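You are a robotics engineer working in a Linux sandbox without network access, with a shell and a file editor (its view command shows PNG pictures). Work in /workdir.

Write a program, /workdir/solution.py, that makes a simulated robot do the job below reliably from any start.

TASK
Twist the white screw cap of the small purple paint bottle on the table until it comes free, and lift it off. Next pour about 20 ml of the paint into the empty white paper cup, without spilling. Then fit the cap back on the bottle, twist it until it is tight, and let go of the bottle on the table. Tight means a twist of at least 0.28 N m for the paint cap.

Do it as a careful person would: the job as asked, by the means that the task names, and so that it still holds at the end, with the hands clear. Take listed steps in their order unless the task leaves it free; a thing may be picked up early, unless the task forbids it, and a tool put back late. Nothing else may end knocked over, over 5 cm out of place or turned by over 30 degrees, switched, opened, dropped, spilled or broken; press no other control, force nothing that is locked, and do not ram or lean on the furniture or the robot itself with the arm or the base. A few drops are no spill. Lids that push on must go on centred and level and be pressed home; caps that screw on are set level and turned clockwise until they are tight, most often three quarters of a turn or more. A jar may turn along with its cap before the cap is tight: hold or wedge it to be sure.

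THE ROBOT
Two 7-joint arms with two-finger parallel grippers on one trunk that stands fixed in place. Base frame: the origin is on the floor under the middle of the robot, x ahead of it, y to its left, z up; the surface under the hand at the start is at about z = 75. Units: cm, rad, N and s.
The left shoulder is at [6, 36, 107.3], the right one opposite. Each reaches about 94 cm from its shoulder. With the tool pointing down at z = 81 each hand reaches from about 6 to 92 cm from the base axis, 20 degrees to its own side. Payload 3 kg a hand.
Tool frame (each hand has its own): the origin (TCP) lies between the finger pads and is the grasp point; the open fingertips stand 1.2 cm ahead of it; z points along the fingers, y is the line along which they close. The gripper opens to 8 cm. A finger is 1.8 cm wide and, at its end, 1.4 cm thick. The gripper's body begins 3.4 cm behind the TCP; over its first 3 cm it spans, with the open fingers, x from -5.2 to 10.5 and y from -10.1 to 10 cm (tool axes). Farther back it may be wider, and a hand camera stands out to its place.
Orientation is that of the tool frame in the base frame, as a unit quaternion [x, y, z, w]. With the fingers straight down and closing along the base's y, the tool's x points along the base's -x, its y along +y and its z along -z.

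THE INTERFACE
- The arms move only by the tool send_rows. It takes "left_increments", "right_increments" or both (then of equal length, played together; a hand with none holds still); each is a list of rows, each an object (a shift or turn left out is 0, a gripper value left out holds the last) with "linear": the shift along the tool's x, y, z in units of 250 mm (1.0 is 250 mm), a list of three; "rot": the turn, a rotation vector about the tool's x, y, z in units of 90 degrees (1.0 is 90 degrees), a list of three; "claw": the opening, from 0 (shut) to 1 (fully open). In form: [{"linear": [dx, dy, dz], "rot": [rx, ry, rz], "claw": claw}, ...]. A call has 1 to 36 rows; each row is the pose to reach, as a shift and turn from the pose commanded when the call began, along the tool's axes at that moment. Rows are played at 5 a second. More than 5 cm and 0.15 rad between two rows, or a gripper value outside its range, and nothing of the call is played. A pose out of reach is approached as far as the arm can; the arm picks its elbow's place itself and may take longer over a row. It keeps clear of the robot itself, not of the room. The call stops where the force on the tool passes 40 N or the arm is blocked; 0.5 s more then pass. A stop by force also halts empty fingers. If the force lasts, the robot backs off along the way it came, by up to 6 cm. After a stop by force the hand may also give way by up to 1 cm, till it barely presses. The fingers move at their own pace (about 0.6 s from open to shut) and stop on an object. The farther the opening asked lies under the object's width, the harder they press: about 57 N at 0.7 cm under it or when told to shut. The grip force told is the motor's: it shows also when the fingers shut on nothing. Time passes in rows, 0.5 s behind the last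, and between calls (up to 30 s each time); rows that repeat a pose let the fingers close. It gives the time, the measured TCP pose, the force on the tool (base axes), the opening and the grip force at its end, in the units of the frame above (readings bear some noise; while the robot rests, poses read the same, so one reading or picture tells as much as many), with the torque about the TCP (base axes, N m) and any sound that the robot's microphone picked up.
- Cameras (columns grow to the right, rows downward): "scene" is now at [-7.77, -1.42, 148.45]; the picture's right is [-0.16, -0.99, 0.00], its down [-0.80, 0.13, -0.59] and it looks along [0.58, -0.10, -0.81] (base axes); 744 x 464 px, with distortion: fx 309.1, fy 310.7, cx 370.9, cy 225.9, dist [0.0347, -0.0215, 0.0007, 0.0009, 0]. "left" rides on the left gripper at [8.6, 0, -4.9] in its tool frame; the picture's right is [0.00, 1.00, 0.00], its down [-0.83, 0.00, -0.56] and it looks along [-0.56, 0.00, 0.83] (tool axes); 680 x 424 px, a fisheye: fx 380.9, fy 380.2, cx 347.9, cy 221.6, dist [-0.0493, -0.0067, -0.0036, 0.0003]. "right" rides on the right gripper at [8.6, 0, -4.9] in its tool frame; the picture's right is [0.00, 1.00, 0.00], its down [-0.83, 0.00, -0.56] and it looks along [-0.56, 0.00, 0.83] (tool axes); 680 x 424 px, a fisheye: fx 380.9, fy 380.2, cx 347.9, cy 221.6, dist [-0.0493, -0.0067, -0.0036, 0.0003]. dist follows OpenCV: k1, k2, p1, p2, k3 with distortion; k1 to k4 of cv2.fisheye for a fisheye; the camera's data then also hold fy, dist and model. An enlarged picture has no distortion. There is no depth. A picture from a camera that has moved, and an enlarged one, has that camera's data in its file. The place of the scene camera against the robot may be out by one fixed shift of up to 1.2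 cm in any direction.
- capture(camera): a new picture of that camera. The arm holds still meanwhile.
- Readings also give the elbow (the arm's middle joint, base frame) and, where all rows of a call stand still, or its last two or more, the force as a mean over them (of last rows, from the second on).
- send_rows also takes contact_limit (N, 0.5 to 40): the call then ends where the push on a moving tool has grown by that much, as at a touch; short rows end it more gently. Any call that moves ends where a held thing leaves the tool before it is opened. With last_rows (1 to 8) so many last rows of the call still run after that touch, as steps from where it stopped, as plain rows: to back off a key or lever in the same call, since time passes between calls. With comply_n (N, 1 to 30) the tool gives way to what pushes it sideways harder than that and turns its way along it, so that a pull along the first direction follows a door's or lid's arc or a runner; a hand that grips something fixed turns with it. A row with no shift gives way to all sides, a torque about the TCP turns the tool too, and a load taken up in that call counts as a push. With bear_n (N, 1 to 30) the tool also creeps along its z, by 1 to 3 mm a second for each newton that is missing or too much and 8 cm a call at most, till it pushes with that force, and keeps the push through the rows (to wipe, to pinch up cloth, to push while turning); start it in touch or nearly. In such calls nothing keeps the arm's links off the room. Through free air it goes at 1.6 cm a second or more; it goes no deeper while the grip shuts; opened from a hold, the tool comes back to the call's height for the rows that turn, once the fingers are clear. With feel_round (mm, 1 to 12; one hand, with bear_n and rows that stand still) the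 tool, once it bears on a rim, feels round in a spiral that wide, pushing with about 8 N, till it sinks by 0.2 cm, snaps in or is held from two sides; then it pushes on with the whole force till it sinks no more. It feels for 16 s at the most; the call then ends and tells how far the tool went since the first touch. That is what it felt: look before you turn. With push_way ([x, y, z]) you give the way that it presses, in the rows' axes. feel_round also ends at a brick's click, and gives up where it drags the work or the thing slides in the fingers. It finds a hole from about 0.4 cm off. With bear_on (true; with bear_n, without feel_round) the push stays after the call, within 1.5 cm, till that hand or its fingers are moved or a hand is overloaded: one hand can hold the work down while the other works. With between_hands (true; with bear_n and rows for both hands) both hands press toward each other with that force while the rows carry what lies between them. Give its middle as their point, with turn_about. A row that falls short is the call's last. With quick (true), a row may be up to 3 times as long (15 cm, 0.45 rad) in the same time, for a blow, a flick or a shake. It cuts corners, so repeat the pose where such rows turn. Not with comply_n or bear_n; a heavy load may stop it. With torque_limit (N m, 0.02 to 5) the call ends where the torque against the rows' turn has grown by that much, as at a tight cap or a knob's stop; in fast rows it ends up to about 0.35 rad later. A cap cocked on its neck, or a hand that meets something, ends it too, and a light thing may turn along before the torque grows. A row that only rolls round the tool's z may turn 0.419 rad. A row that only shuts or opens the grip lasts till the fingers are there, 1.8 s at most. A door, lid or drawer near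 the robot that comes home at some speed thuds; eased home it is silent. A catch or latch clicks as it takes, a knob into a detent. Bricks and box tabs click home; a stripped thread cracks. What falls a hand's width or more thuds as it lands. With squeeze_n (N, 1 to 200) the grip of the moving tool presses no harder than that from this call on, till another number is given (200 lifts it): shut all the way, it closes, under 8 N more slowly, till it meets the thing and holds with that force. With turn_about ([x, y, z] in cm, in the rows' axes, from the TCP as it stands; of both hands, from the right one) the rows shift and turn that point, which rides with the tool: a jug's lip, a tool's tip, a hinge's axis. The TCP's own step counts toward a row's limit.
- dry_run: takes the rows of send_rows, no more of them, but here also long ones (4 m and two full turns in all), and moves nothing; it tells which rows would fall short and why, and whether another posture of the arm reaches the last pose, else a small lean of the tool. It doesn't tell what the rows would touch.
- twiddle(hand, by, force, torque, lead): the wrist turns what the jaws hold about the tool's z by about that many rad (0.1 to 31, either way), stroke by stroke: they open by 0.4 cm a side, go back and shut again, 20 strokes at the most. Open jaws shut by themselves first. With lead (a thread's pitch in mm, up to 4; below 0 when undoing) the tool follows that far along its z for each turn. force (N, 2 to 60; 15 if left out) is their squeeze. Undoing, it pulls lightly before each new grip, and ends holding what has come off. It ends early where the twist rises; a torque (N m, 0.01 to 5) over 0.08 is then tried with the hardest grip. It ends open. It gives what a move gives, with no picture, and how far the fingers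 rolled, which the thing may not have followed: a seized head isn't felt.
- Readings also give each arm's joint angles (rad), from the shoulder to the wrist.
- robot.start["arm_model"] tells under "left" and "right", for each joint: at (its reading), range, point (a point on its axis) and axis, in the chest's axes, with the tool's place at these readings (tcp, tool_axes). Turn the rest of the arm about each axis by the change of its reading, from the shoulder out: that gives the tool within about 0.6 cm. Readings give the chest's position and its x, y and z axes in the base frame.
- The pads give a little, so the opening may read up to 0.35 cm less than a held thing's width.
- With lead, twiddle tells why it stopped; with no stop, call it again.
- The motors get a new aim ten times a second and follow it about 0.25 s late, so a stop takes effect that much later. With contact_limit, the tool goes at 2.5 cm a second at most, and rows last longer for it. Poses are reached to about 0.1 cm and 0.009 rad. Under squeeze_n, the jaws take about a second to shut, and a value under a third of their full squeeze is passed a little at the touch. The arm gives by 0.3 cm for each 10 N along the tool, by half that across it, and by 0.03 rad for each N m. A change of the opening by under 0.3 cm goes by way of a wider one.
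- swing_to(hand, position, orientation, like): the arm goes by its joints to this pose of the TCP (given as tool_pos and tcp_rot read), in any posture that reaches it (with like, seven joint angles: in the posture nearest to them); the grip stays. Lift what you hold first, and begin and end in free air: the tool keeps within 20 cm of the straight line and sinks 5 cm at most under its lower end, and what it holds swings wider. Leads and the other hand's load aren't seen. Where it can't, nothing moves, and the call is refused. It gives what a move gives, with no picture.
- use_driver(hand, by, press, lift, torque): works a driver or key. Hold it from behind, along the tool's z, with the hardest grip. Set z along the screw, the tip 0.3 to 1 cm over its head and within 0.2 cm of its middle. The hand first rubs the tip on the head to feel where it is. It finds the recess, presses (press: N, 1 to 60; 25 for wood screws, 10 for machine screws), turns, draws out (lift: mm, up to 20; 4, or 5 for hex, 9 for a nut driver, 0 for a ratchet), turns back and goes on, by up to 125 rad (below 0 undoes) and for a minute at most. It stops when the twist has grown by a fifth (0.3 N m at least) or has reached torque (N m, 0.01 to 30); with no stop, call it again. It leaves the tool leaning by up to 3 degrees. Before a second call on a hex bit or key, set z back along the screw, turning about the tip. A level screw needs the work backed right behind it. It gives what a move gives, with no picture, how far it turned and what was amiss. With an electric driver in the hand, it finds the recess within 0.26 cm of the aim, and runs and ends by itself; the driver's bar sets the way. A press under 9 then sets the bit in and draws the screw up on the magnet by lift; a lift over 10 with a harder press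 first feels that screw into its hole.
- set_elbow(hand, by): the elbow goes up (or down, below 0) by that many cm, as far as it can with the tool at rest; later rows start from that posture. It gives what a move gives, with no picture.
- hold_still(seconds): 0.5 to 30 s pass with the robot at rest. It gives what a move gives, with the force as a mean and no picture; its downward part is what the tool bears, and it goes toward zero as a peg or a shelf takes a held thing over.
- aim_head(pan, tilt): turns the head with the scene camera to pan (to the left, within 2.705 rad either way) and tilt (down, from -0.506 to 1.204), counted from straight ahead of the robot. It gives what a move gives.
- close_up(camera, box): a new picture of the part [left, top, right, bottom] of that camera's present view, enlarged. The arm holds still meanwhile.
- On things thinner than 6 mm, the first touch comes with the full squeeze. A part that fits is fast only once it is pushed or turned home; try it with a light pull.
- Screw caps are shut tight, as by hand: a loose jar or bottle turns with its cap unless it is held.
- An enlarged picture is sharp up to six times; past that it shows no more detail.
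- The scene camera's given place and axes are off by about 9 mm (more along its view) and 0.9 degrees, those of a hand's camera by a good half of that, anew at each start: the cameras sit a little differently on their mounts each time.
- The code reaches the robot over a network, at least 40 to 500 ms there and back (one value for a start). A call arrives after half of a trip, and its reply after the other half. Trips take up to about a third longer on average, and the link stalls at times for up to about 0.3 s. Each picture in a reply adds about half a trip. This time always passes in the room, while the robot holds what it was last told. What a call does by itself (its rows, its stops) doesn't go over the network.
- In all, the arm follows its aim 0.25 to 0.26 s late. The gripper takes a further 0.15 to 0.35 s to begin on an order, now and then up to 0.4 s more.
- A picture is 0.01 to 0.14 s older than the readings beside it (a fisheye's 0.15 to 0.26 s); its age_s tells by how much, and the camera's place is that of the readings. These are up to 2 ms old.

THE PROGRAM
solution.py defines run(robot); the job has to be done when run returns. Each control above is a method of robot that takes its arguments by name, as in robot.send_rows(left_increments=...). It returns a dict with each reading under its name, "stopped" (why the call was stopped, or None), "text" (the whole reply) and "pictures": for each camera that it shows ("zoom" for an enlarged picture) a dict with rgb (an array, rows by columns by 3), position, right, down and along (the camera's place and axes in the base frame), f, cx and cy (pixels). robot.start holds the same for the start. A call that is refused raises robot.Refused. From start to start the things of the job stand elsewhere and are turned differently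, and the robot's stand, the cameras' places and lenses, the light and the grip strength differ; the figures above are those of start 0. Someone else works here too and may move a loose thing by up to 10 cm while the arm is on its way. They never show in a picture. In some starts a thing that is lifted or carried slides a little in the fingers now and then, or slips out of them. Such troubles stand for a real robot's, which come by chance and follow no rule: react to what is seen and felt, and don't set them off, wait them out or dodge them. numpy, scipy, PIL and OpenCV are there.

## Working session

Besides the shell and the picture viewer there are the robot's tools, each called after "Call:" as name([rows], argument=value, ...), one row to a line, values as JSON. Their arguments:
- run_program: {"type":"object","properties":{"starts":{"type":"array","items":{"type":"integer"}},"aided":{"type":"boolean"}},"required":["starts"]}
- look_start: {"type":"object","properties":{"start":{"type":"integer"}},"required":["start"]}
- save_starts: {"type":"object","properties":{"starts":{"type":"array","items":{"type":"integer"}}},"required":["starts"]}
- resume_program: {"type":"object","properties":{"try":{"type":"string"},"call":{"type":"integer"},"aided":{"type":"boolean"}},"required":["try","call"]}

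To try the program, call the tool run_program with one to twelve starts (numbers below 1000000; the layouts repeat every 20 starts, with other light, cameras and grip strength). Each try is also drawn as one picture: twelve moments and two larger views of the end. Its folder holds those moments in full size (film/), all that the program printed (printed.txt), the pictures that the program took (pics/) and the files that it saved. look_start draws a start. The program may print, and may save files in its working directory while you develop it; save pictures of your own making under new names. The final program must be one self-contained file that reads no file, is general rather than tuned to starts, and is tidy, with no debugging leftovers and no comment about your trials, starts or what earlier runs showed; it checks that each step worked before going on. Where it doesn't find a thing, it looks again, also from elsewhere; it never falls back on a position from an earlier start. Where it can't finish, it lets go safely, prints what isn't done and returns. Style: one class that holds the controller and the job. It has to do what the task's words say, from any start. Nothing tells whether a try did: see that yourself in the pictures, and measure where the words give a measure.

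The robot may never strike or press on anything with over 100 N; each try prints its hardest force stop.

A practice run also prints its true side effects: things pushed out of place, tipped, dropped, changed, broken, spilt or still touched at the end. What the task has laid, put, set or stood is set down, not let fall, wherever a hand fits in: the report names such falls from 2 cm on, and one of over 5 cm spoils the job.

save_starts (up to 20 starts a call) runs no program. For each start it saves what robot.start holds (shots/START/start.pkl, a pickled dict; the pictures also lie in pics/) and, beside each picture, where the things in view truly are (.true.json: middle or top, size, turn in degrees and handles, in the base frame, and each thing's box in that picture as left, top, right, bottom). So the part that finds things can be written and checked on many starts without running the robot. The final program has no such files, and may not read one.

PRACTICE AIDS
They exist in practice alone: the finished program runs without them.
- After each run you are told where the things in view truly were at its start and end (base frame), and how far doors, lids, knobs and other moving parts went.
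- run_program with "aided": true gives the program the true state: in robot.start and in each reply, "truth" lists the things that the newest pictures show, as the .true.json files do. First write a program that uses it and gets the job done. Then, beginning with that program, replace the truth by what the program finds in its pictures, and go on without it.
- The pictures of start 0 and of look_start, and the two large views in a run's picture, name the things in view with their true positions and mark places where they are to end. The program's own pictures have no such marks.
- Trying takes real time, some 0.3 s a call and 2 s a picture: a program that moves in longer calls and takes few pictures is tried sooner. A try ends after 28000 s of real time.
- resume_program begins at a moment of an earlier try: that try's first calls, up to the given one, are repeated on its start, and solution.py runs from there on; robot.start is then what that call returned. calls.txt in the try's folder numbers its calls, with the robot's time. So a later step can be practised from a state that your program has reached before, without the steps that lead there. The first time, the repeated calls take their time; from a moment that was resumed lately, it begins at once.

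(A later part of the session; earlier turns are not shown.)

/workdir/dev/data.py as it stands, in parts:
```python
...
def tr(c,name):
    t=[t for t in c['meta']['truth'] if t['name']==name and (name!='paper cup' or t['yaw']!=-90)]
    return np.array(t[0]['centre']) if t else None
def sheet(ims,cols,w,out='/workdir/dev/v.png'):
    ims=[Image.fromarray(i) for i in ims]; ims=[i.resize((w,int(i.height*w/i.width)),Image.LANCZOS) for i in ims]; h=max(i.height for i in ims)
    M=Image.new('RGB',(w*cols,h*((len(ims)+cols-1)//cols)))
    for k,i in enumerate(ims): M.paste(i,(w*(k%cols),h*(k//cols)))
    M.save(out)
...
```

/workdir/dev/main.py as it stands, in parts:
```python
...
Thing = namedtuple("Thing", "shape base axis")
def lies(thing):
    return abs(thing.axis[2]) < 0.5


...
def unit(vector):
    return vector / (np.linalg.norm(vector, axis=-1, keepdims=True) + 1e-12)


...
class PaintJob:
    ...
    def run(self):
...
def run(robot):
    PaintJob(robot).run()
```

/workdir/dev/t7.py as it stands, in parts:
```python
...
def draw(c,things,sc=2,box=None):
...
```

```bash
cd /workdir; cat dev/wrap.py; cat dev/faults.py; cat dev/lg.sh; cat dev/data.py; cat dev/t7.py; tail -5 solution.py
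```

```text
import json, time, sys, pickle
np.set_printoptions(precision=2, suppress=True, linewidth=170)
_refine, _Job, LOG, META, TRUTH = refine, PaintJob, [], [], {}
def log(*a): LOG.append(' '.join(str(x) for x in a))
def stack():
    f=sys._getframe(2); n=[]
    while f and f.f_code.co_name not in('attempt','run'): n.append(f.f_code.co_name); f=f.f_back
    return [x for x in n[::-1] if x not in('call','play','follow','look','look_closer')]
def refine(pictures, thing, *a, **k):
    t,m,mo=_refine(pictures,thing,*a,**k); o=''
    name,h=('paint cap',8.4) if thing.shape is CAP else ('paper cup',3.55) if thing.shape is CUP else ('paint bottle',4.4)
    if name in TRUTH: o=f'ERR {t.base+h*t.axis-TRUTH[name]}'
    log('   FIT',stack()[-1],name,t.base,t.axis,'d',t.base-thing.base,round(m,2),mo if mo.any() else '',o); return t,m,mo
class PaintJob(_Job):
    n=0
    def call(s,control,**kw):
        s.n+=1
        try: return _Job.call(s,control,**kw)
        finally:
            r=s.readings; tr=[t for t in r.get('truth',[]) if t['name'] in('paint bottle','paint cap') or t['name']=='paper cup' and t['yaw']!=-90]
            TRUTH.clear(); TRUTH.update({t['name']:np.array(t['centre']) for t in tr})
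            h='left' if 'left_increments' in kw or kw.get('hand')=='left' else 'right'
            if control in('capture','close_up'):
                META.append(dict(label=stack()[-1],n=s.n,mount=s.mounts[kw['camera']].tolist(),**{k:r[k] for k in r if k.endswith(('tool_pos','tcp_rot','width','clock'))},truth=tr))
                log(s.n,r['clock'],'PIC',stack()[-1],[(t['name'][6:],t['centre'],t['tilt']) for t in tr])
            else: log(s.n,r['clock'],'/'.join(stack()[-3:]),h[0],r[h+'_tool_pos'],'q',np.round(r[h+'_joint angles'],1),'w',r['right_width'],r['left_width'],'F',r[h+'_contact_force'],'T',r['right_ft_torque'][2],(r.get('stopped') or '')[:80])
    def measure_paint(s,box):
        v=_Job.measure_paint(s,box); log('   VOL',round(v,1),'floor',round(s.cup_floor,2),'tilt',round(np.degrees(np.arccos(s.load('left').axis[2])),1)); return v
    def cap_gap(s):
        g=_Job.cap_gap(s); log('   GAP',round(g,2)); return g
def run(robot):
    try: PaintJob(robot).run()
    finally: open('log.txt','w').write('\n'.join(LOG)+'\n'); json.dump(META,open('meta.json','w'))

LAYOUTS={0: [57.4, 15.2], 1: [62.6, 0.6], 2: [64.9, 4.7], 3: [50.8, -5.0], 4: [56.8, 7.2], 5: [59.1, -18.6], 6: [57.1, -19.5], 7: [57.6, -10.1], 8: [55.5, -14.5], 9: [56.3, -1.3], 10: [56.1, 13.0], 11: [55.7, 0.8], 12: [64.1, 6.1], 13: [61.0, 0.2], 14: [58.8, -4.7], 15: [57.8, -4.9], 16: [64.5, -22.6], 17: [55.1, 19.2], 18: [58.5, 15.2], 19: [53.3, 13.8]}
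DOSE=0.0
_Job2=PaintJob
class PaintJob(_Job2):
    layout=None; used=set()
    def due(s,name):
        if name in FAULTS.get(s.layout,()) and name not in s.used:
            s.used.add(name); log('FAULT',name); print('fault',name); return True
    def drop(s,hand,shut=True):
        s.call('send_rows',**{hand+'_increments':[{'claw':0.7}]})
        if shut: s.call('send_rows',**{hand+'_increments':[{'claw':0}]})
        s.loads.pop(hand,None); raise Setback('dropped')
    def topple(s,way):
        p,R=s.pose('right'); b=s.load('right'); T=turn(np.cross(UP,heading(way))*0.5); foot=at_height(b.base,TABLE+1.5)
        s.move('right',foot+T@(p-b.base),T@R); s.call('send_rows',right_increments=[{'claw':1}]); s.loads.pop('right'); s.shift('right',6*UP); s.move('right',s.pose('right')[0],R); raise Setback('toppled')
    def survey_bottle(s,hand,b):
        if s.layout is None:
            s.layout=min(LAYOUTS,key=lambda k:np.linalg.norm(TRUTH['paint bottle'][:2]-LAYOUTS[k]))
        if s.due('bottle_moved'): b=b._replace(base=b.base+(-7,7,0))
        return _Job2.survey_bottle(s,hand,b)
    def pick_up(s,hand,t):
        _Job2.pick_up(s,hand,t)
        for w in (0,45,90,135,180,225,270,315):
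            if s.due('topple%d'%w): s.topple(w)
        if s.due('far_left'): s.set_down('right',np.array([66,20,0]),s.pose('right')[1]); raise Setback('moved')
    def set_down(s,hand,place,R):
        if s.loads[hand].shape is CAP:
            if s.due('neck'): s.drop('right')
            if s.due('cap_moved'): place=place+(6,8,0)
            if s.due('cap_far'): place=place+(-2,-16,0)
            for name,a in (('side',1.5),('over',1.95)):
                if s.due(name):
                    s.move('right',at_height(place,TABLE+22),from_above(90)); s.park('left'); s.move('right',at_height(place+(0,14,0),TABLE+22),from_above(-70))
                    s.move('right',at_height(place+(0,14,0),TABLE+(13 if a<1.6 else 24)),s.pose('right')[1]@turn([0,a,0]),slack=4)
                    s.call('send_rows',right_increments=[{'claw':1}]); s.loads.pop('right'); s.move('right',at_height(place,TABLE+26),from_above(0)); raise Setback('tumbled')
        elif s.station is not None and 'tight' in s.used and s.due('topple_end'): s.topple(60)
        _Job2.set_down(s,hand,place,R)
    def screw_on(s):
        _Job2.screw_on(s); s.used.add('tight')
    def over_bottle(s,h,yaw,exact=False):
        if h==1.8:
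            for name,d in (('off0',0),('off1',0.7),('off2',1.5)):
                if s.due(name): s.shift('right',(d,0,0)); s.drop('right')
        _Job2.over_bottle(s,h,yaw,exact)
    def pour(s):
        if s.due('cup_moved'): s.cup=s.cup._replace(base=s.cup.base+(-7,7,0))
        if s.due('cup_far'): s.cup=s.cup._replace(base=s.cup.base+(-22,-8,0))
        _Job2.pour(s)
#!/bin/bash
# usage: lg.sh run first last
awk -v a=$2 -v b=$3 '/^[0-9]/{n=$1} n>=a&&n<=b' /workdir/runs/$1/log.txt | sed -E 's/ F \[[^]]*\] T [-0-9.]+//; s/stopped in row/ROW/' | cut -c1-${4:-190}
import json,glob,numpy as np
from cam import load
from PIL import Image
def run(d):
    d=d if '/' in d else '/workdir/runs/'+d
    meta=json.load(open(d+'/meta.json')); fs=[f for f in sorted(glob.glob(d+'/pics/*.png')) if '/000_' not in f]
    out={}
    for m,f in zip(meta,fs):
        c=load(f); c['meta']=m; c['file']=f; out.setdefault(m['label'],[]).append(c)
    return out
def tr(c,name):
    t=[t for t in c['meta']['truth'] if t['name']==name and (name!='paper cup' or t['yaw']!=-90)]
    return np.array(t[0]['centre']) if t else None
def sheet(ims,cols,w,out='/workdir/dev/v.png'):
    ims=[Image.fromarray(i) for i in ims]; ims=[i.resize((w,int(i.height*w/i.width)),Image.LANCZOS) for i in ims]; h=max(i.height for i in ims)
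    M=Image.new('RGB',(w*cols,h*((len(ims)+cols-1)//cols)))
    for k,i in enumerate(ims): M.paste(i,(w*(k%cols),h*(k//cols)))
    M.save(out)
S8=['008_start%d'%s for s in (2,5,6,7,9,10,13,17)]
import sys; sys.path.insert(0,'/workdir/dev')
import main as M, numpy as np, cv2
from data import *
from scipy.spatial.transform import Rotation as R
np.set_printoptions(precision=2,suppress=True,linewidth=170)
def draw(c,things,sc=2,box=None):
    im=cv2.resize(c['rgb'],None,fx=sc,fy=sc,interpolation=cv2.INTER_CUBIC).copy()
    for t,col in zip(things,[(0,255,0),(255,0,0),(255,255,0)]):
        px,_=M.trace(c,t)
        for (u,v),m in zip(px[0],t.shape):
            if m[5]: cv2.circle(im,(int(u*sc+sc/2),int(v*sc+sc/2)),1,col,-1)
    if box:
        u,v=M.project(c,things[0].base+things[0].shape[:,0].mean()*things[0].axis)*sc
        u=int(np.clip(u,box,im.shape[1]-box)); v=int(np.clip(v,box,im.shape[0]-box)); im=im[v-box:v+box,u-box:u+box]
    return im
if __name__=='__main__':
  ims=[]
  for s in (2,7,13):
    P=run('010_start%d'%s); c=P['pour'][0]; m=c['meta']; c=M.remount(c,np.array(m['mount']))
    ax=R.from_quat(m['left_tcp_rot']).as_matrix(); axis=-ax[:,0]; true=M.Thing(M.OPEN_BOTTLE,tr(c,'paint bottle')-4.4*axis,axis)
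    print(s,(true.base-m['left_tool_pos'])@ax)
    for sh,le in (((0.6,0.1,0.4),(0,0.05,0.02)),((0.6,0.05,0.05),(0,0,0)),((0.6,0.1,0.2),(0,0,0))):
        t,mm,_=M.refine([c],true,sh,le,axes=ax); print(sh,(t.base-true.base)@ax,t.axis@ax,mm)
        if le[1]: t0=t
    ims+= [draw(c,[true],3,220),draw(c,[t0],3,220)]
  sheet(ims[::2]+ims[1::2],3,440)
    def pour(s):
        if s.due('cup_moved'): s.cup=s.cup._replace(base=s.cup.base+(-7,7,0))
        if s.due('cup_far'): s.cup=s.cup._replace(base=s.cup.base+(-22,-8,0))
        _Job2.pour(s)
FAULTS={1:('neck','off0'),3:('off1','cup_moved'),4:('off2','bottle_moved'),5:('topple315',),7:('topple90','cap_moved'),8:('cap_far','cup_far'),9:('side',),10:('far_left',),12:('over',),13:('topple_end',)}
```

```bash
cd /workdir; cp dev/main.py solution.py; cat runs/012_start24/printed.txt | head -20; grep -n "meet_at_station" runs/012_start24/log.txt | head -20 | cut -c1-220
```

```text
fault bottle_moved
Setback: the right hand lost what it held.
Setback: the right hand lost what it held.
Poured 0.0 ml.
Setback: the right hand did not get where it was sent (out of reach).
Setback: the right hand did not get where it was sent (out of reach).
Setback: the right hand did not get where it was sent (out of reach).
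Setback: the right hand did not get where it was sent (out of reach).
Setback: the right hand did not get where it was sent (out of reach).
Setback: the right hand did not get where it was sent (out of reach).
Setback: the right hand did not get where it was sent (out of reach).
Setback: the right hand did not get where it was sent (out of reach).
Setback: the right hand did not get where it was sent (out of reach).
Setback: the right hand did not get where it was sent (out of reach).
Setback: the right hand did not get where it was sent (out of reach).
Setback: the right hand did not get where it was sent (out of reach).
Setback: the right hand did not get where it was sent (out of reach).
Setback: the right hand did not get where it was sent (out of reach).
Setback: the right hand did not get where it was sent (out of reach).
Setback: the right hand did not get where it was sent (out of reach).
130:88 206.0 inspect_bottle/meet_at_station/move r [60.23, -25.36, 97.52] q [-1.3  0.4  1.4  2.4 -0.6  0.5 -2.9] w 7.98 3.14 F [0.9, 0.7, 0.5] T 0.0 
131:89 207.0 inspect_bottle/meet_at_station/move r [60.25, -25.41, 97.52] q [-1.3  0.4  1.4  2.4 -0.6  0.5 -2.9] w 7.98 3.14 F [0.2, 0.5, -0.9] T 0.03 
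132:90 208.0 inspect_bottle/meet_at_station/move r [60.25, -25.4, 97.52] q [-1.3  0.4  1.4  2.4 -0.6  0.5 -2.9] w 7.98 3.14 F [-0.3, 0.3, 1.0] T 0.03 
133:91 209.0 inspect_bottle/meet_at_station/move r [60.26, -25.4, 97.52] q [-1.3  0.4  1.4  2.4 -0.6  0.5 -2.9] w 7.98 3.14 F [-0.1, 0.3, 0.0] T 0.01 
134:92 210.0 inspect_bottle/meet_at_station/move r [60.26, -25.4, 97.52] q [-1.3  0.4  1.4  2.4 -0.6  0.5 -2.9] w 7.98 3.14 F [0.2, -0.6, 0.4] T 0.03 
135:93 211.0 inspect_bottle/meet_at_station/move r [60.26, -25.4, 97.52] q [-1.3  0.4  1.4  2.4 -0.6  0.5 -2.9] w 7.98 3.14 F [-0.1, -0.7, 0.1] T 0.02 
136:94 212.0 inspect_bottle/meet_at_station/move r [60.25, -25.4, 97.52] q [-1.3  0.4  1.4  2.4 -0.6  0.5 -2.9] w 7.98 3.14 F [-0.2, 0.0, -0.1] T 0.0 
137:95 212.9 inspect_bottle/meet_at_station/move r [60.26, -25.4, 97.52] q [-1.3  0.4  1.4  2.4 -0.6  0.5 -2.9] w 7.98 3.14 F [-0.1, -0.1, 0.3] T 0.0 
138:96 213.9 inspect_bottle/meet_at_station/move r [60.26, -25.4, 97.52] q [-1.3  0.4  1.4  2.4 -0.6  0.5 -2.9] w 7.98 3.14 F [0.3, 0.3, -0.6] T -0.02 
139:97 214.9 inspect_bottle/meet_at_station/move r [60.26, -25.4, 97.52] q [-1.3  0.4  1.4  2.4 -0.6  0.5 -2.9] w 7.98 3.14 F [0.4, 0.8, -0.9] T -0.03 
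140:98 215.9 inspect_bottle/meet_at_station/move r [60.26, -25.4, 97.52] q [-1.3  0.4  1.4  2.4 -0.6  0.5 -2.9] w 7.98 3.14 F [-0.2, -0.4, -0.1] T -0.02 
141:99 216.9 inspect_bottle/meet_at_station/move r [60.25, -25.4, 97.52] q [-1.3  0.4  1.4  2.4 -0.6  0.5 -2.9] w 7.98 3.14 F [-1.2, -0.6, 0.5] T -0.02 
142:100 217.9 inspect_bottle/meet_at_station/move r [60.26, -25.4, 97.52] q [-1.3  0.4  1.4  2.4 -0.6  0.5 -2.9] w 7.98 3.14 F [-0.3, -1.1, -0.2] T 0.01 
143:101 219.0 inspect_bottle/meet_at_station/move r [60.26, -25.4, 97.52] q [-1.3  0.4  1.4  2.4 -0.6  0.5 -2.9] w 7.98 3.14 F [0.9, -0.9, -0.4] T -0.03 
144:102 220.0 inspect_bottle/meet_at_station/move r [60.26, -25.4, 97.52] q [-1.3  0.4  1.4  2.4 -0.6  0.5 -2.9] w 7.98 3.14 F [-0.1, -1.4, 0.0] T -0.01 
145:103 221.0 inspect_bottle/meet_at_station/move r [60.25, -25.4, 97.52] q [-1.3  0.4  1.4  2.4 -0.6  0.5 -2.9] w 7.98 3.14 F [0.4, 1.2, -0.6] T 0.01 
```

```bash
cd /workdir; cat runs/012_start25/printed.txt | head -20; dev/lg.sh 012_start25 20 110 170
```

```text
fault topple315
Setback: toppled.
Setback: the bottle is no longer where it was seen.
Setback: the bottle is no longer where it was seen.
Setback: the bottle is no longer where it was seen.
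Setback: the bottle is no longer where it was seen.
Setback: the bottle is no longer where it was seen.
Setback: the bottle is no longer where it was seen.
Setback: the thing to be picked up is no longer between the fingers.
Not done: the bottle was not opened and no paint was poured.
20 44.3 pick_up/pick_up/grip r [59.17, -18.59, 83.97] q [ 0.6  0.4 -0.3  2.2  0.2  0.6  1.6] w 2.58 8.02 
21 46.2 pick_up/shift/move r [59.16, -18.6, 85.97] q [ 0.6  0.4 -0.3  2.2  0.2  0.6  1.6] w 2.58 8.02 
FAULT topple315
22 48.4 pick_up/topple/move r [62.14, -21.59, 84.44] q [ 0.3  0.6 -0.2  1.8  0.5  1.1  1.2] w 2.58 8.02 
23 50.5 fetch_bottle/pick_up/topple r [62.2, -21.62, 84.36] q [ 0.3  0.6 -0.2  1.8  0.5  1.1  1.2] w 7.94 8.02 
24 52.3 topple/shift/move r [62.18, -21.73, 90.37] q [ 0.3  0.5 -0.2  1.8  0.5  1.2  1.2] w 7.94 8.02 
25 54.6 pick_up/topple/move r [62.16, -21.59, 90.37] q [ 0.5  0.3 -0.3  2.1  0.2  0.7  1.6] w 7.94 8.02 
26 56.5 rise/shift/move r [62.16, -21.67, 94.99] q [ 0.5  0.3 -0.3  2.1  0.1  0.8  1.6] w 7.94 8.02 
27 60.2 sightings/park/move r [45.11, -41.92, 106.17] q [ 0.4 -0.5 -0.5  2.6 -0.3  1.1  0.1] w 7.94 8.02 
28 62.0 look_for/sightings/park r [45.0, -42.02, 106.02] q [-0.  -0.5 -0.1  2.6 -0.1  1.  -0.1] w 7.94 8.02 
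29 62.0 PIC sightings [('bottle', [62.6, -23.5, 76.6], 91), ('cup', [84.5, -2.0, 78.8], 0), ('cap', [65.1, -26.7, 76.6], 91)]
   FIT matches paint bottle [ 60.41 -21.47  76.7 ] [ 0.63 -0.77  0.  ] d [ 0.25 -0.07  0.  ] 0.74  ERR [ 0.59 -1.38  0.1 ]
   FIT matches paint bottle [ 65.96 -28.42  76.7 ] [-0.61  0.79  0.  ] d [-0.2  -0.16  0.  ] 0.56  ERR [ 0.67 -1.44  0.1 ]
   FIT matches paint bottle [ 64.38 -26.15  76.72] [-0.66  0.75  0.  ] d [ 0.72 -0.4   0.02] 0.47  ERR [-1.14  0.64  0.12]
   FIT matches paint bottle [ 58.23 -18.66  76.7 ] [ 0.63 -0.77  0.  ] d [ 0.08  0.24 -0.  ] 0.45  ERR [-1.57  1.44  0.1 ]
30 67.4 survey_bottle/survey_bottle/move r [62.58, -24.24, 99.98] q [ 0.2  0.2  0.   2.  -0.   0.9 -0.5] w 7.94 8.02 
31 67.4 PIC survey_bottle [('bottle', [62.6, -23.5, 76.6], 91), ('cup', [84.5, -2.0, 78.8], 0), ('cap', [65.1, -26.7, 76.6], 91)]
   FIT matches paint bottle [ 60.01 -20.25  76.68] [ 0.62 -0.79  0.  ] d [ 0.23  0.33 -0.02] 0.69  ERR [ 0.13 -0.21  0.08]
   FIT matches paint bottle [ 65.63 -27.88  76.67] [-0.57  0.82  0.  ] d [-0.14  0.06 -0.03] 0.4  ERR [ 0.53 -0.76  0.07]
32 71.2 survey_bottle/survey_bottle/move r [62.23, -22.92, 87.86] q [ 0.1  0.4  0.1  2.1 -0.1  0.6 -1.2] w 7.94 8.02 
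33 71.2 PIC survey_bottle [('bottle', [62.6, -23.5, 76.6], 91), ('cup', [84.5, -2.0, 78.8], 0), ('cap', [65.1, -26.7, 76.6], 91)]
   FIT matches paint bottle [ 65.49 -28.01  76.73] [-0.54  0.84  0.  ] d [-0.34 -0.25  0.03] 0.45  ERR [ 0.49 -0.82  0.13]
34 74.3 rise/shift/move r [62.27, -22.93, 95.02] q [ 0.1  0.2  0.1  2.1 -0.   0.8 -1.2] w 7.94 8.02 
35 78.3 sightings/park/move r [45.08, -41.96, 106.1] q [-0.1 -0.5 -0.   2.6 -0.   1.  -0.2] w 7.94 8.02 
36 78.3 PIC sightings [('bottle', [62.6, -23.5, 76.6], 91), ('cup', [84.5, -2.0, 78.8], 0), ('cap', [65.1, -26.7, 76.6], 91)]
   FIT matches paint bottle [ 60.41 -21.47  76.7 ] [ 0.63 -0.77  0.  ] d [ 0.25 -0.07  0.  ] 0.74  ERR [ 0.59 -1.38  0.1 ]
   FIT matches paint bottle [ 65.97 -28.4   76.71] [-0.61  0.79  0.  ] d [-0.18 -0.15  0.01] 0.55  ERR [ 0.67 -1.43  0.11]
   FIT matches paint bottle [ 64.44 -26.11  76.72] [-0.67  0.74  0.  ] d [ 0.79 -0.35  0.02] 0.47  ERR [-1.12  0.64  0.12]
   FIT matches paint bottle [ 58.18 -18.7   76.7 ] [ 0.64 -0.77  0.  ] d [ 0.03  0.2  -0.  ] 0.45  ERR [-1.59  1.43  0.1 ]
37 83.6 survey_bottle/survey_bottle/move r [62.8, -24.3, 100.04] q [ 0.1  0.2  0.1  2.  -0.   0.9 -0.5] w 7.94 8.02 
38 83.6 PIC survey_bottle [('bottle', [62.6, -23.5, 76.6], 91), ('cup', [84.5, -2.0, 78.8], 0), ('cap', [65.1, -26.7, 76.6], 91)]
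   FIT matches paint bottle [ 60.03 -20.25  76.68] [ 0.62 -0.79  0.  ] d [ 0.25  0.33 -0.02] 0.7  ERR [ 0.14 -0.22  0.08]
   FIT matches paint bottle [ 65.63 -27.9   76.67] [-0.57  0.82  0.  ] d [-0.15  0.04 -0.03] 0.4  ERR [ 0.52 -0.79  0.07]
39 87.5 survey_bottle/survey_bottle/move r [62.1, -22.98, 88.08] q [ 0.   0.4  0.2  2.1 -0.1  0.7 -1.1] w 7.94 8.02 
40 87.5 PIC survey_bottle [('bottle', [62.6, -23.5, 76.6], 91), ('cup', [84.5, -2.0, 78.8], 0), ('cap', [65.1, -26.7, 76.6], 91)]
   FIT matches paint bottle [ 65.5  -28.03  76.73] [-0.55  0.84  0.  ] d [-0.33 -0.27  0.03] 0.45  ERR [ 0.5  -0.85  0.13]
41 90.4 rise/shift/move r [62.19, -23.03, 95.03] q [ 0.   0.2  0.2  2.1 -0.1  0.8 -1.2] w 7.94 8.02 
42 94.3 sightings/park/move r [45.02, -41.98, 106.01] q [-0.2 -0.5  0.1  2.6  0.   1.  -0.2] w 7.94 8.02 
43 94.3 PIC sightings [('bottle', [62.6, -23.5, 76.6], 91), ('cup', [84.5, -2.0, 78.8], 0), ('cap', [65.1, -26.7, 76.6], 91)]
   FIT matches paint bottle [ 60.41 -21.47  76.7 ] [ 0.63 -0.77  0.  ] d [ 0.25 -0.07  0.  ] 0.74  ERR [ 0.59 -1.38  0.1 ]
   FIT matches paint bottle [ 65.97 -28.4   76.7 ] [-0.62  0.79  0.  ] d [-0.18 -0.14  0.  ] 0.56  ERR [ 0.67 -1.43  0.1 ]
   FIT matches paint bottle [ 64.41 -26.03  76.69] [-0.68  0.73  0.  ] d [ 0.76 -0.27 -0.01] 0.46  ERR [-1.18  0.7   0.09]
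   FIT matches paint bottle [ 58.21 -18.68  76.7 ] [ 0.64 -0.77  0.  ] d [ 0.05  0.22 -0.  ] 0.44  ERR [-1.58  1.43  0.1 ]
44 99.6 survey_bottle/survey_bottle/move r [62.68, -24.19, 100.07] q [-0.   0.2  0.2  2.  -0.   0.9 -0.5] w 7.94 8.02 
45 99.6 PIC survey_bottle [('bottle', [62.6, -23.5, 76.6], 91), ('cup', [84.5, -2.0, 78.8], 0), ('cap', [65.1, -26.7, 76.6], 91)]
   FIT matches paint bottle [ 60.   -20.25  76.69] [ 0.62 -0.79  0.  ] d [ 0.22  0.33 -0.01] 0.69  ERR [ 0.13 -0.21  0.09]
   FIT matches paint bottle [ 65.6  -27.9   76.67] [-0.56  0.83  0.  ] d [-0.18  0.04 -0.03] 0.4  ERR [ 0.52 -0.76  0.07]
46 103.5 survey_bottle/survey_bottle/move r [62.24, -23.03, 87.96] q [-0.1  0.4  0.3  2.1 -0.2  0.7 -1.1] w 7.94 8.02 
47 103.5 PIC survey_bottle [('bottle', [62.6, -23.5, 76.6], 91), ('cup', [84.5, -2.0, 78.8], 0), ('cap', [65.1, -26.7, 76.6], 91)]
   FIT matches paint bottle [ 65.5  -28.02  76.74] [-0.55  0.84  0.  ] d [-0.32 -0.26  0.04] 0.45  ERR [ 0.5  -0.83  0.14]
48 106.6 rise/shift/move r [62.21, -23.02, 94.95] q [-0.1  0.2  0.3  2.1 -0.1  0.8 -1.2] w 7.94 8.02 
49 110.4 sightings/park/move r [44.97, -41.93, 106.11] q [-0.3 -0.5  0.2  2.6  0.1  1.  -0.2] w 7.94 8.02 
50 110.4 PIC sightings [('bottle', [62.6, -23.5, 76.6], 91), ('cup', [84.5, -2.0, 78.8], 0), ('cap', [65.1, -26.7, 76.6], 91)]
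   FIT matches paint bottle [ 60.41 -21.47  76.7 ] [ 0.63 -0.77  0.  ] d [ 0.26 -0.07  0.  ] 0.74  ERR [ 0.59 -1.38  0.1 ]
   FIT matches paint bottle [ 65.97 -28.41  76.71] [-0.61  0.79  0.  ] d [-0.19 -0.15  0.01] 0.56  ERR [ 0.67 -1.43  0.11]
   FIT matches paint bottle [ 64.42 -26.09  76.71] [-0.67  0.74  0.  ] d [ 0.76 -0.33  0.01] 0.47  ERR [-1.13  0.68  0.11]
   FIT matches paint bottle [ 58.21 -18.65  76.7 ] [ 0.64 -0.77  0.  ] d [ 0.05  0.25 -0.  ] 0.45  ERR [-1.59  1.45  0.1 ]
51 115.7 survey_bottle/survey_bottle/move r [62.63, -24.27, 100.02] q [-0.1  0.2  0.3  2.  -0.1  0.9 -0.5] w 7.94 8.02 
52 115.7 PIC survey_bottle [('bottle', [62.6, -23.5, 76.6], 91), ('cup', [84.5, -2.0, 78.8], 0), ('cap', [65.1, -26.7, 76.6], 91)]
   FIT matches paint bottle [ 60.06 -20.27  76.69] [ 0.62 -0.79  0.  ] d [ 0.28  0.31 -0.01] 0.69  ERR [ 0.17 -0.24  0.09]
   FIT matches paint bottle [ 65.6  -27.95  76.67] [-0.56  0.83  0.  ] d [-0.18 -0.01 -0.03] 0.4  ERR [ 0.54 -0.8   0.07]
53 119.5 survey_bottle/survey_bottle/move r [62.18, -22.93, 87.95] q [-0.2  0.4  0.4  2.1 -0.2  0.7 -1.1] w 7.94 8.02 
54 119.5 PIC survey_bottle [('bottle', [62.6, -23.5, 76.6], 91), ('cup', [84.5, -2.0, 78.8], 0), ('cap', [65.1, -26.7, 76.6], 91)]
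   FIT matches paint bottle [ 65.51 -28.02  76.74] [-0.55  0.84  0.  ] d [-0.36 -0.24  0.04] 0.45  ERR [ 0.51 -0.84  0.14]
55 122.6 rise/shift/move r [62.23, -23.0, 94.98] q [-0.2  0.3  0.5  2.1 -0.2  0.8 -1.1] w 7.94 8.02 
56 126.5 sightings/park/move r [44.95, -41.98, 106.0] q [-0.4 -0.5  0.3  2.6  0.1  1.  -0.3] w 7.94 8.02 
57 128.2 look_for/sightings/park r [44.97, -42.01, 106.0] q [-0.1 -0.5 -0.1  2.6 -0.   1.  -0.1] w 7.94 8.02 
58 128.2 PIC sightings [('bottle', [62.6, -23.5, 76.6], 91), ('cup', [84.5, -2.0, 78.8], 0), ('cap', [65.1, -26.7, 76.6], 91)]
   FIT matches paint bottle [ 60.42 -21.47  76.7 ] [ 0.63 -0.77  0.  ] d [ 0.26 -0.07  0.  ] 0.74  ERR [ 0.6  -1.38  0.1 ]
   FIT matches paint bottle [ 65.98 -28.4   76.71] [-0.62  0.79  0.  ] d [-0.18 -0.14  0.01] 0.56  ERR [ 0.67 -1.43  0.11]
   FIT matches paint bottle [ 64.41 -26.17  76.72] [-0.66  0.75  0.  ] d [ 0.76 -0.41  0.02] 0.47  ERR [-1.09  0.64  0.12]
   FIT matches paint bottle [ 58.2  -18.69  76.7 ] [ 0.64 -0.77  0.  ] d [ 0.04  0.21 -0.  ] 0.45  ERR [-1.58  1.43  0.1 ]
59 133.3 survey_bottle/survey_bottle/move r [62.57, -24.12, 99.89] q [ 0.2  0.2  0.   2.  -0.   0.9 -0.5] w 7.94 8.02 
60 133.3 PIC survey_bottle [('bottle', [62.6, -23.5, 76.6], 91), ('cup', [84.5, -2.0, 78.8], 0), ('cap', [65.1, -26.7, 76.6], 91)]
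   FIT matches paint bottle [ 60.   -20.25  76.68] [ 0.62 -0.79  0.  ] d [ 0.21  0.33 -0.02] 0.69  ERR [ 0.12 -0.2   0.08]
   FIT matches paint bottle [ 65.65 -27.87  76.67] [-0.57  0.82  0.  ] d [-0.14  0.07 -0.03] 0.4  ERR [ 0.53 -0.77  0.07]
61 137.2 survey_bottle/survey_bottle/move r [62.24, -23.0, 87.97] q [ 0.1  0.4  0.1  2.1 -0.1  0.7 -1.2] w 7.94 8.02 
62 137.2 PIC survey_bottle [('bottle', [62.6, -23.5, 76.6], 91), ('cup', [84.5, -2.0, 78.8], 0), ('cap', [65.1, -26.7, 76.6], 91)]
   FIT matches paint bottle [ 65.49 -28.02  76.73] [-0.54  0.84  0.  ] d [-0.34 -0.27  0.03] 0.45  ERR [ 0.5  -0.83  0.13]
63 140.2 rise/shift/move r [62.11, -23.06, 95.02] q [ 0.1  0.2  0.1  2.1 -0.   0.8 -1.2] w 7.94 8.02 
64 144.1 sightings/park/move r [45.14, -41.97, 105.93] q [-0.2 -0.5  0.   2.6  0.   1.  -0.2] w 7.94 8.02 
65 144.1 PIC sightings [('bottle', [62.6, -23.5, 76.6], 91), ('cup', [84.5, -2.0, 78.8], 0), ('cap', [65.1, -26.7, 76.6], 91)]
   FIT matches paint bottle [ 60.41 -21.47  76.7 ] [ 0.63 -0.77  0.  ] d [ 0.25 -0.07  0.  ] 0.74  ERR [ 0.59 -1.38  0.1 ]
   FIT matches paint bottle [ 65.98 -28.41  76.7 ] [-0.61  0.79  0.  ] d [-0.17 -0.15  0.  ] 0.56  ERR [ 0.68 -1.43  0.1 ]
   FIT matches paint bottle [ 64.33 -26.19  76.73] [-0.65  0.76  0.  ] d [ 0.67 -0.44  0.03] 0.48  ERR [-1.12  0.66  0.13]
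   FIT matches paint bottle [ 58.21 -18.69  76.7 ] [ 0.64 -0.77  0.  ] d [ 0.05  0.21 -0.  ] 0.45  ERR [-1.58  1.43  0.1 ]
66 149.2 survey_bottle/survey_bottle/move r [62.39, -24.05, 100.04] q [ 0.1  0.2  0.2  2.1 -0.   0.9 -0.5] w 7.94 8.02 
67 149.2 PIC survey_bottle [('bottle', [62.6, -23.5, 76.6], 91), ('cup', [84.5, -2.0, 78.8], 0), ('cap', [65.1, -26.7, 76.6], 91)]
   FIT matches paint bottle [ 60.   -20.25  76.68] [ 0.62 -0.79  0.  ] d [ 0.22  0.33 -0.02] 0.69  ERR [ 0.13 -0.2   0.08]
   FIT matches paint bottle [ 65.68 -27.88  76.66] [-0.57  0.82  0.  ] d [-0.1   0.06 -0.04] 0.41  ERR [ 0.56 -0.77  0.06]
68 153.1 survey_bottle/survey_bottle/move r [62.18, -23.0, 87.96] q [ 0.   0.4  0.2  2.1 -0.1  0.7 -1.1] w 7.94 8.02 
69 153.1 PIC survey_bottle [('bottle', [62.6, -23.5, 76.6], 91), ('cup', [84.5, -2.0, 78.8], 0), ('cap', [65.1, -26.7, 76.6], 91)]
   FIT matches paint bottle [ 65.5  -28.02  76.74] [-0.54  0.84  0.  ] d [-0.33 -0.27  0.04] 0.46  ERR [ 0.5  -0.83  0.14]
70 156.2 rise/shift/move r [62.25, -23.08, 94.95] q [-0.   0.2  0.2  2.1 -0.1  0.8 -1.2] w 7.94 8.02 
71 160.1 sightings/park/move r [44.96, -41.96, 105.84] q [-0.2 -0.5  0.1  2.6  0.   1.  -0.2] w 7.94 8.02 
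72 160.1 PIC sightings [('bottle', [62.6, -23.5, 76.6], 91), ('cup', [84.5, -2.0, 78.8], 0), ('cap', [65.1, -26.7, 76.6], 91)]
   FIT matches paint bottle [ 60.41 -21.47  76.7 ] [ 0.63 -0.77  0.  ] d [ 0.25 -0.07  0.  ] 0.74  ERR [ 0.59 -1.38  0.1 ]
   FIT matches paint bottle [ 65.98 -28.39  76.71] [-0.62  0.79  0.  ] d [-0.17 -0.13  0.01] 0.56  ERR [ 0.67 -1.43  0.11]
   FIT matches paint bottle [ 64.39 -26.1   76.72] [-0.67  0.75  0.  ] d [ 0.73 -0.34  0.02] 0.47  ERR [-1.15  0.68  0.12]
   FIT matches paint bottle [ 58.22 -18.68  76.7 ] [ 0.64 -0.77  0.  ] d [0.06 0.22 0.  ] 0.45  ERR [-1.58  1.43  0.1 ]
73 165.3 survey_bottle/survey_bottle/move r [62.7, -24.35, 100.06] q [-0.   0.2  0.2  2.  -0.1  0.9 -0.5] w 7.94 8.02 
74 165.3 PIC survey_bottle [('bottle', [62.6, -23.5, 76.6], 91), ('cup', [84.5, -2.0, 78.8], 0), ('cap', [65.1, -26.7, 76.6], 91)]
   FIT matches paint bottle [ 60.05 -20.26  76.69] [ 0.62 -0.79  0.  ] d [ 0.27  0.32 -0.01] 0.7  ERR [ 0.16 -0.22  0.09]
   FIT matches paint bottle [ 65.62 -27.94  76.68] [-0.56  0.83  0.  ] d [-0.16  0.   -0.02] 0.4  ERR [ 0.55 -0.8   0.08]
75 169.1 survey_bottle/survey_bottle/move r [62.13, -23.07, 87.94] q [-0.1  0.4  0.3  2.1 -0.2  0.7 -1.1] w 7.94 8.02 
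76 169.1 PIC survey_bottle [('bottle', [62.6, -23.5, 76.6], 91), ('cup', [84.5, -2.0, 78.8], 0), ('cap', [65.1, -26.7, 76.6], 91)]
   FIT matches paint bottle [ 65.48 -28.    76.73] [-0.55  0.84  0.  ] d [-0.38 -0.23  0.03] 0.45  ERR [ 0.47 -0.82  0.13]
   FIT matches paint bottle [ 60.03 -20.23  76.59] [ 0.62 -0.79  0.  ] d [ 1.    0.54 -0.11] 0.83  ERR [ 0.14 -0.19 -0.01]
77 174.2 survey_bottle/survey_bottle/move r [62.27, -22.9, 88.09] q [ 0.2  0.4  0.1  2.1 -0.   0.7  0.3] w 7.94 8.02 
78 174.2 PIC survey_bottle [('bottle', [62.6, -23.5, 76.6], 91), ('cup', [84.5, -2.0, 78.8], 0), ('cap', [65.1, -26.7, 76.6], 91)]
   FIT matches paint bottle [ 59.98 -20.19  76.59] [ 0.62 -0.78  0.  ] d [ 0.13  0.19 -0.11] 0.69  ERR [ 0.12 -0.13 -0.01]
79 179.1 survey_bottle/survey_bottle/move r [62.1, -22.88, 87.98] q [ 0.4  0.4 -0.2  2.1  0.1  0.7  1.7] w 7.94 8.02 
80 179.1 PIC survey_bottle [('bottle', [62.6, -23.5, 76.6], 91), ('cup', [84.5, -2.0, 78.8], 0), ('cap', [65.1, -26.7, 76.6], 91)]
   FIT matches paint bottle [ 60.05 -20.12  76.6 ] [ 0.62 -0.79  0.  ] d [ 0.23  0.2  -0.1 ] 0.72  ERR [ 0.17 -0.08 -0.  ]
   FIT survey_bottle paint bottle [ 60.06 -20.22  76.7 ] [ 0.62 -0.79  0.  ] d [ 0.01 -0.1   0.  ] 0.7 [-0.03  0.08 -0.33 -0.    0.    0.  ] ERR [ 0.18 -0.18  0.1 ]
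81 184.1 pick_up/pick_up/move r [62.27, -23.07, 88.0] q [ 0.3  0.4 -0.1  2.1  0.   0.7  1.1] w 7.94 8.02 
82 186.1 pick_up/pick_up/move r [62.2, -22.98, 80.7] q [ 0.3  0.5 -0.1  2.1  0.1  0.5  1.1] w 7.94 8.02 
83 189.0 pick_up/pick_up/touch r [62.26, -22.92, 76.97] q [ 0.3  0.6 -0.1  2.1  0.1  0.5  1.1] w 7.94 8.02 
84 189.0 PIC pick_up [('bottle', [62.6, -23.5, 76.6], 91), ('cup', [84.5, -2.0, 78.8], 0), ('cap', [65.1, -26.7, 76.6], 91)]
   FIT pick_up paint bottle [ 60.18 -20.48  76.7 ] [ 0.62 -0.79  0.  ] d [ 0.11 -0.26  0.  ] 0.23  ERR [ 0.3  -0.44  0.1 ]
85 191.5 pick_up/shift/move r [62.26, -22.88, 81.93] q [ 0.3  0.5 -0.1  2.1  0.1  0.5  1.1] w 7.94 8.02 
86 193.7 rise/shift/move r [62.23, -22.9, 95.11] q [ 0.3  0.2 -0.1  2.1  0.   0.8  1.1] w 7.94 8.02 
87 196.8 withdraw/park/move r [45.02, -42.05, 105.83] q [ 0.1 -0.5 -0.3  2.6 -0.1  1.  -0. ] w 7.94 8.02 
```

```bash
cd /workdir/dev; cat > t8.py <<'E'
from t7 import *
def truth_thing(c):
    b=tr(c,'paint bottle'); k=tr(c,'paint cap')
    if b is None or k is None: return None
    ax=M.unit(k-b); return M.Thing(M.SHUT_BOTTLE,b-4.4*ax,ax)
ims=[]
for d,ns in (('012_start25',(33,78,80,84)),('012_start7',None),('012_start13',None)):
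    P=run(d); cs=sorted([c for l in ('survey_bottle','pick_up') for c in P[l]],key=lambda c:c['meta']['n'])
    cs=[c for c in cs if truth_thing(c) is None or M.lies(truth_thing(c))]
    print(d,[(c['meta']['n'],c['meta']['label'][:4]) for c in cs])
    if ns: cs=[c for c in cs if c['meta']['n'] in ns]
    elif d.endswith('7'): cs=cs[1:5]
    else: cs=cs[:4]
    for c in cs:
        t=truth_thing(c)
        ims.append(draw(c,[t] if t else [],1))
sheet(ims,4,480)
E
python3 t8.py; cd ..; head -20 runs/012_start7/printed.txt runs/012_start13/printed.txt; dev/lg.sh 012_start24 80 89
```

```text
012_start25 [(31, 'surv'), (33, 'surv'), (38, 'surv'), (40, 'surv'), (45, 'surv'), (47, 'surv'), (52, 'surv'), (54, 'surv'), (60, 'surv'), (62, 'surv'), (67, 'surv'), (69, 'surv'), (74, 'surv'), (76, 'surv'), (78, 'surv'), (80, 'surv'), (84, 'pick')]
012_start7 [(32, 'surv'), (34, 'surv'), (36, 'surv'), (38, 'surv'), (42, 'pick'), (50, 'surv'), (52, 'surv'), (54, 'surv'), (56, 'surv'), (60, 'pick'), (68, 'surv'), (70, 'surv'), (72, 'surv'), (74, 'surv'), (78, 'pick'), (86, 'surv'), (88, 'surv'), (90, 'surv'), (92, 'surv'), (96, 'pick'), (104, 'surv'), (106, 'surv'), (108, 'surv'), (110, 'surv'), (114, 'pick'), (122, 'surv'), (124, 'surv'), (126, 'surv'), (128, 'surv'), (132, 'pick'), (140, 'surv'), (142, 'surv'), (144, 'surv'), (146, 'surv'), (150, 'pick')]
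012_start13 [(99, 'surv'), (101, 'surv'), (108, 'surv'), (110, 'surv'), (117, 'surv'), (119, 'surv'), (126, 'surv'), (128, 'surv'), (135, 'surv'), (137, 'surv'), (144, 'surv'), (146, 'surv'), (153, 'surv'), (155, 'surv')]
==> runs/012_start7/printed.txt <==
fault topple90
Setback: toppled.
Setback: the thing to be picked up is no longer between the fingers.
Setback: the thing to be picked up is no longer between the fingers.
Setback: the thing to be picked up is no longer between the fingers.
Setback: the thing to be picked up is no longer between the fingers.
Setback: the thing to be picked up is no longer between the fingers.
Setback: the thing to be picked up is no longer between the fingers.
Setback: the thing to be picked up is no longer between the fingers.
Not done: the bottle was not opened and no paint was poured.

==> runs/012_start13/printed.txt <==
Poured 0.0 ml.
The cap is tight: 0.47 N m after 254 degrees.
fault topple_end
Setback: toppled.
Setback: the bottle is no longer where it was seen.
Setback: the bottle is no longer where it was seen.
Setback: the bottle is no longer where it was seen.
Setback: the bottle is no longer where it was seen.
Setback: the bottle is no longer where it was seen.
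Setback: the bottle is no longer where it was seen.
Setback: the bottle is no longer where it was seen.
Not done: the bottle does not stand on the table.
80 187.9 PIC watch_cup [('bottle', [44.9, 41.9, 106.9], 0), ('cup', [73.0, -18.6, 78.8], 0), ('cap', [49.8, -18.1, 75.7], 0)]
   FIT matches paper cup [ 87.77 -15.18  75.26] [0. 0. 1.] d [0.1  0.19 0.01] 0.54  ERR [14.77  3.42  0.01]
   FIT matches paper cup [ 73.06 -18.66  75.24] [0. 0. 1.] d [-0.11  0.21 -0.01] 0.59  ERR [ 0.06 -0.06 -0.01]
   FIT matches paper cup [ 69.56 -30.94  75.24] [0. 0. 1.] d [-0.11 -0.07 -0.01] 0.31  ERR [ -3.44 -12.34  -0.01]
   FIT matches paper cup [ 85.05 -33.08  75.24] [0. 0. 1.] d [-0.12 -0.21 -0.01] 0.3  ERR [ 12.05 -14.48  -0.01]
81 190.8 pour/watch_cup/move r [70.87, -33.29, 90.97] q [-1.   0.8  0.9  2.1 -0.8  0.1 -3.5] w 7.98 3.14 
82 190.8 PIC watch_cup [('bottle', [44.9, 42.0, 106.9], 0), ('cup', [73.0, -18.6, 78.8], 0), ('cap', [49.8, -18.1, 75.7], 0)]
   FIT matches paper cup [ 73.09 -18.63  75.21] [0. 0. 1.] d [ 0.03  0.02 -0.04] 0.69  ERR [ 0.09 -0.03 -0.04]
   FIT matches paper cup [ 68.73 -30.26  75.24] [0. 0. 1.] d [-0.33 -0.11 -0.01] 0.38  ERR [ -4.27 -11.66  -0.01]
83 199.3 pour/pour/move l [75.7, -11.78, 91.39] q [ 0.7  0.9 -0.1  1.3  1.1  0.3 -2. ] w 7.98 3.14 
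84 201.3 pour/pour/move l [74.65, -14.35, 86.15] q [ 0.7  1.  -0.1  1.2  1.1  0.3 -2. ] w 7.98 3.14 
85 201.3 PIC pour [('bottle', [74.4, -15.2, 86.7], 60), ('cup', [73.0, -18.6, 78.8], 0)]
   FIT check_slide paint bottle [ 75.68 -11.76  84.38] [-0.3  -0.82  0.5 ] d [-0.02 -0.23 -0.07] 0.54  ERR [-0.02 -0.14 -0.13]
86 201.3 PIC measure_paint [('bottle', [74.4, -15.2, 86.6], 60), ('cup', [73.0, -18.6, 78.8], 0)]
   VOL 0.0 floor 0.32 tilt 60.1
87 204.2 rise/shift/move r [70.93, -33.06, 97.56] q [-1.2  0.8  1.2  2.1 -0.9  0.2 -3.4] w 7.98 3.14 
88 206.0 inspect_bottle/meet_at_station/move r [60.23, -25.36, 97.52] q [-1.3  0.4  1.4  2.4 -0.6  0.5 -2.9] w 7.98 3.14 
89 207.0 inspect_bottle/meet_at_station/move r [60.25, -25.41, 97.52] q [-1.3  0.4  1.4  2.4 -0.6  0.5 -2.9] w 7.98 3.14 
```

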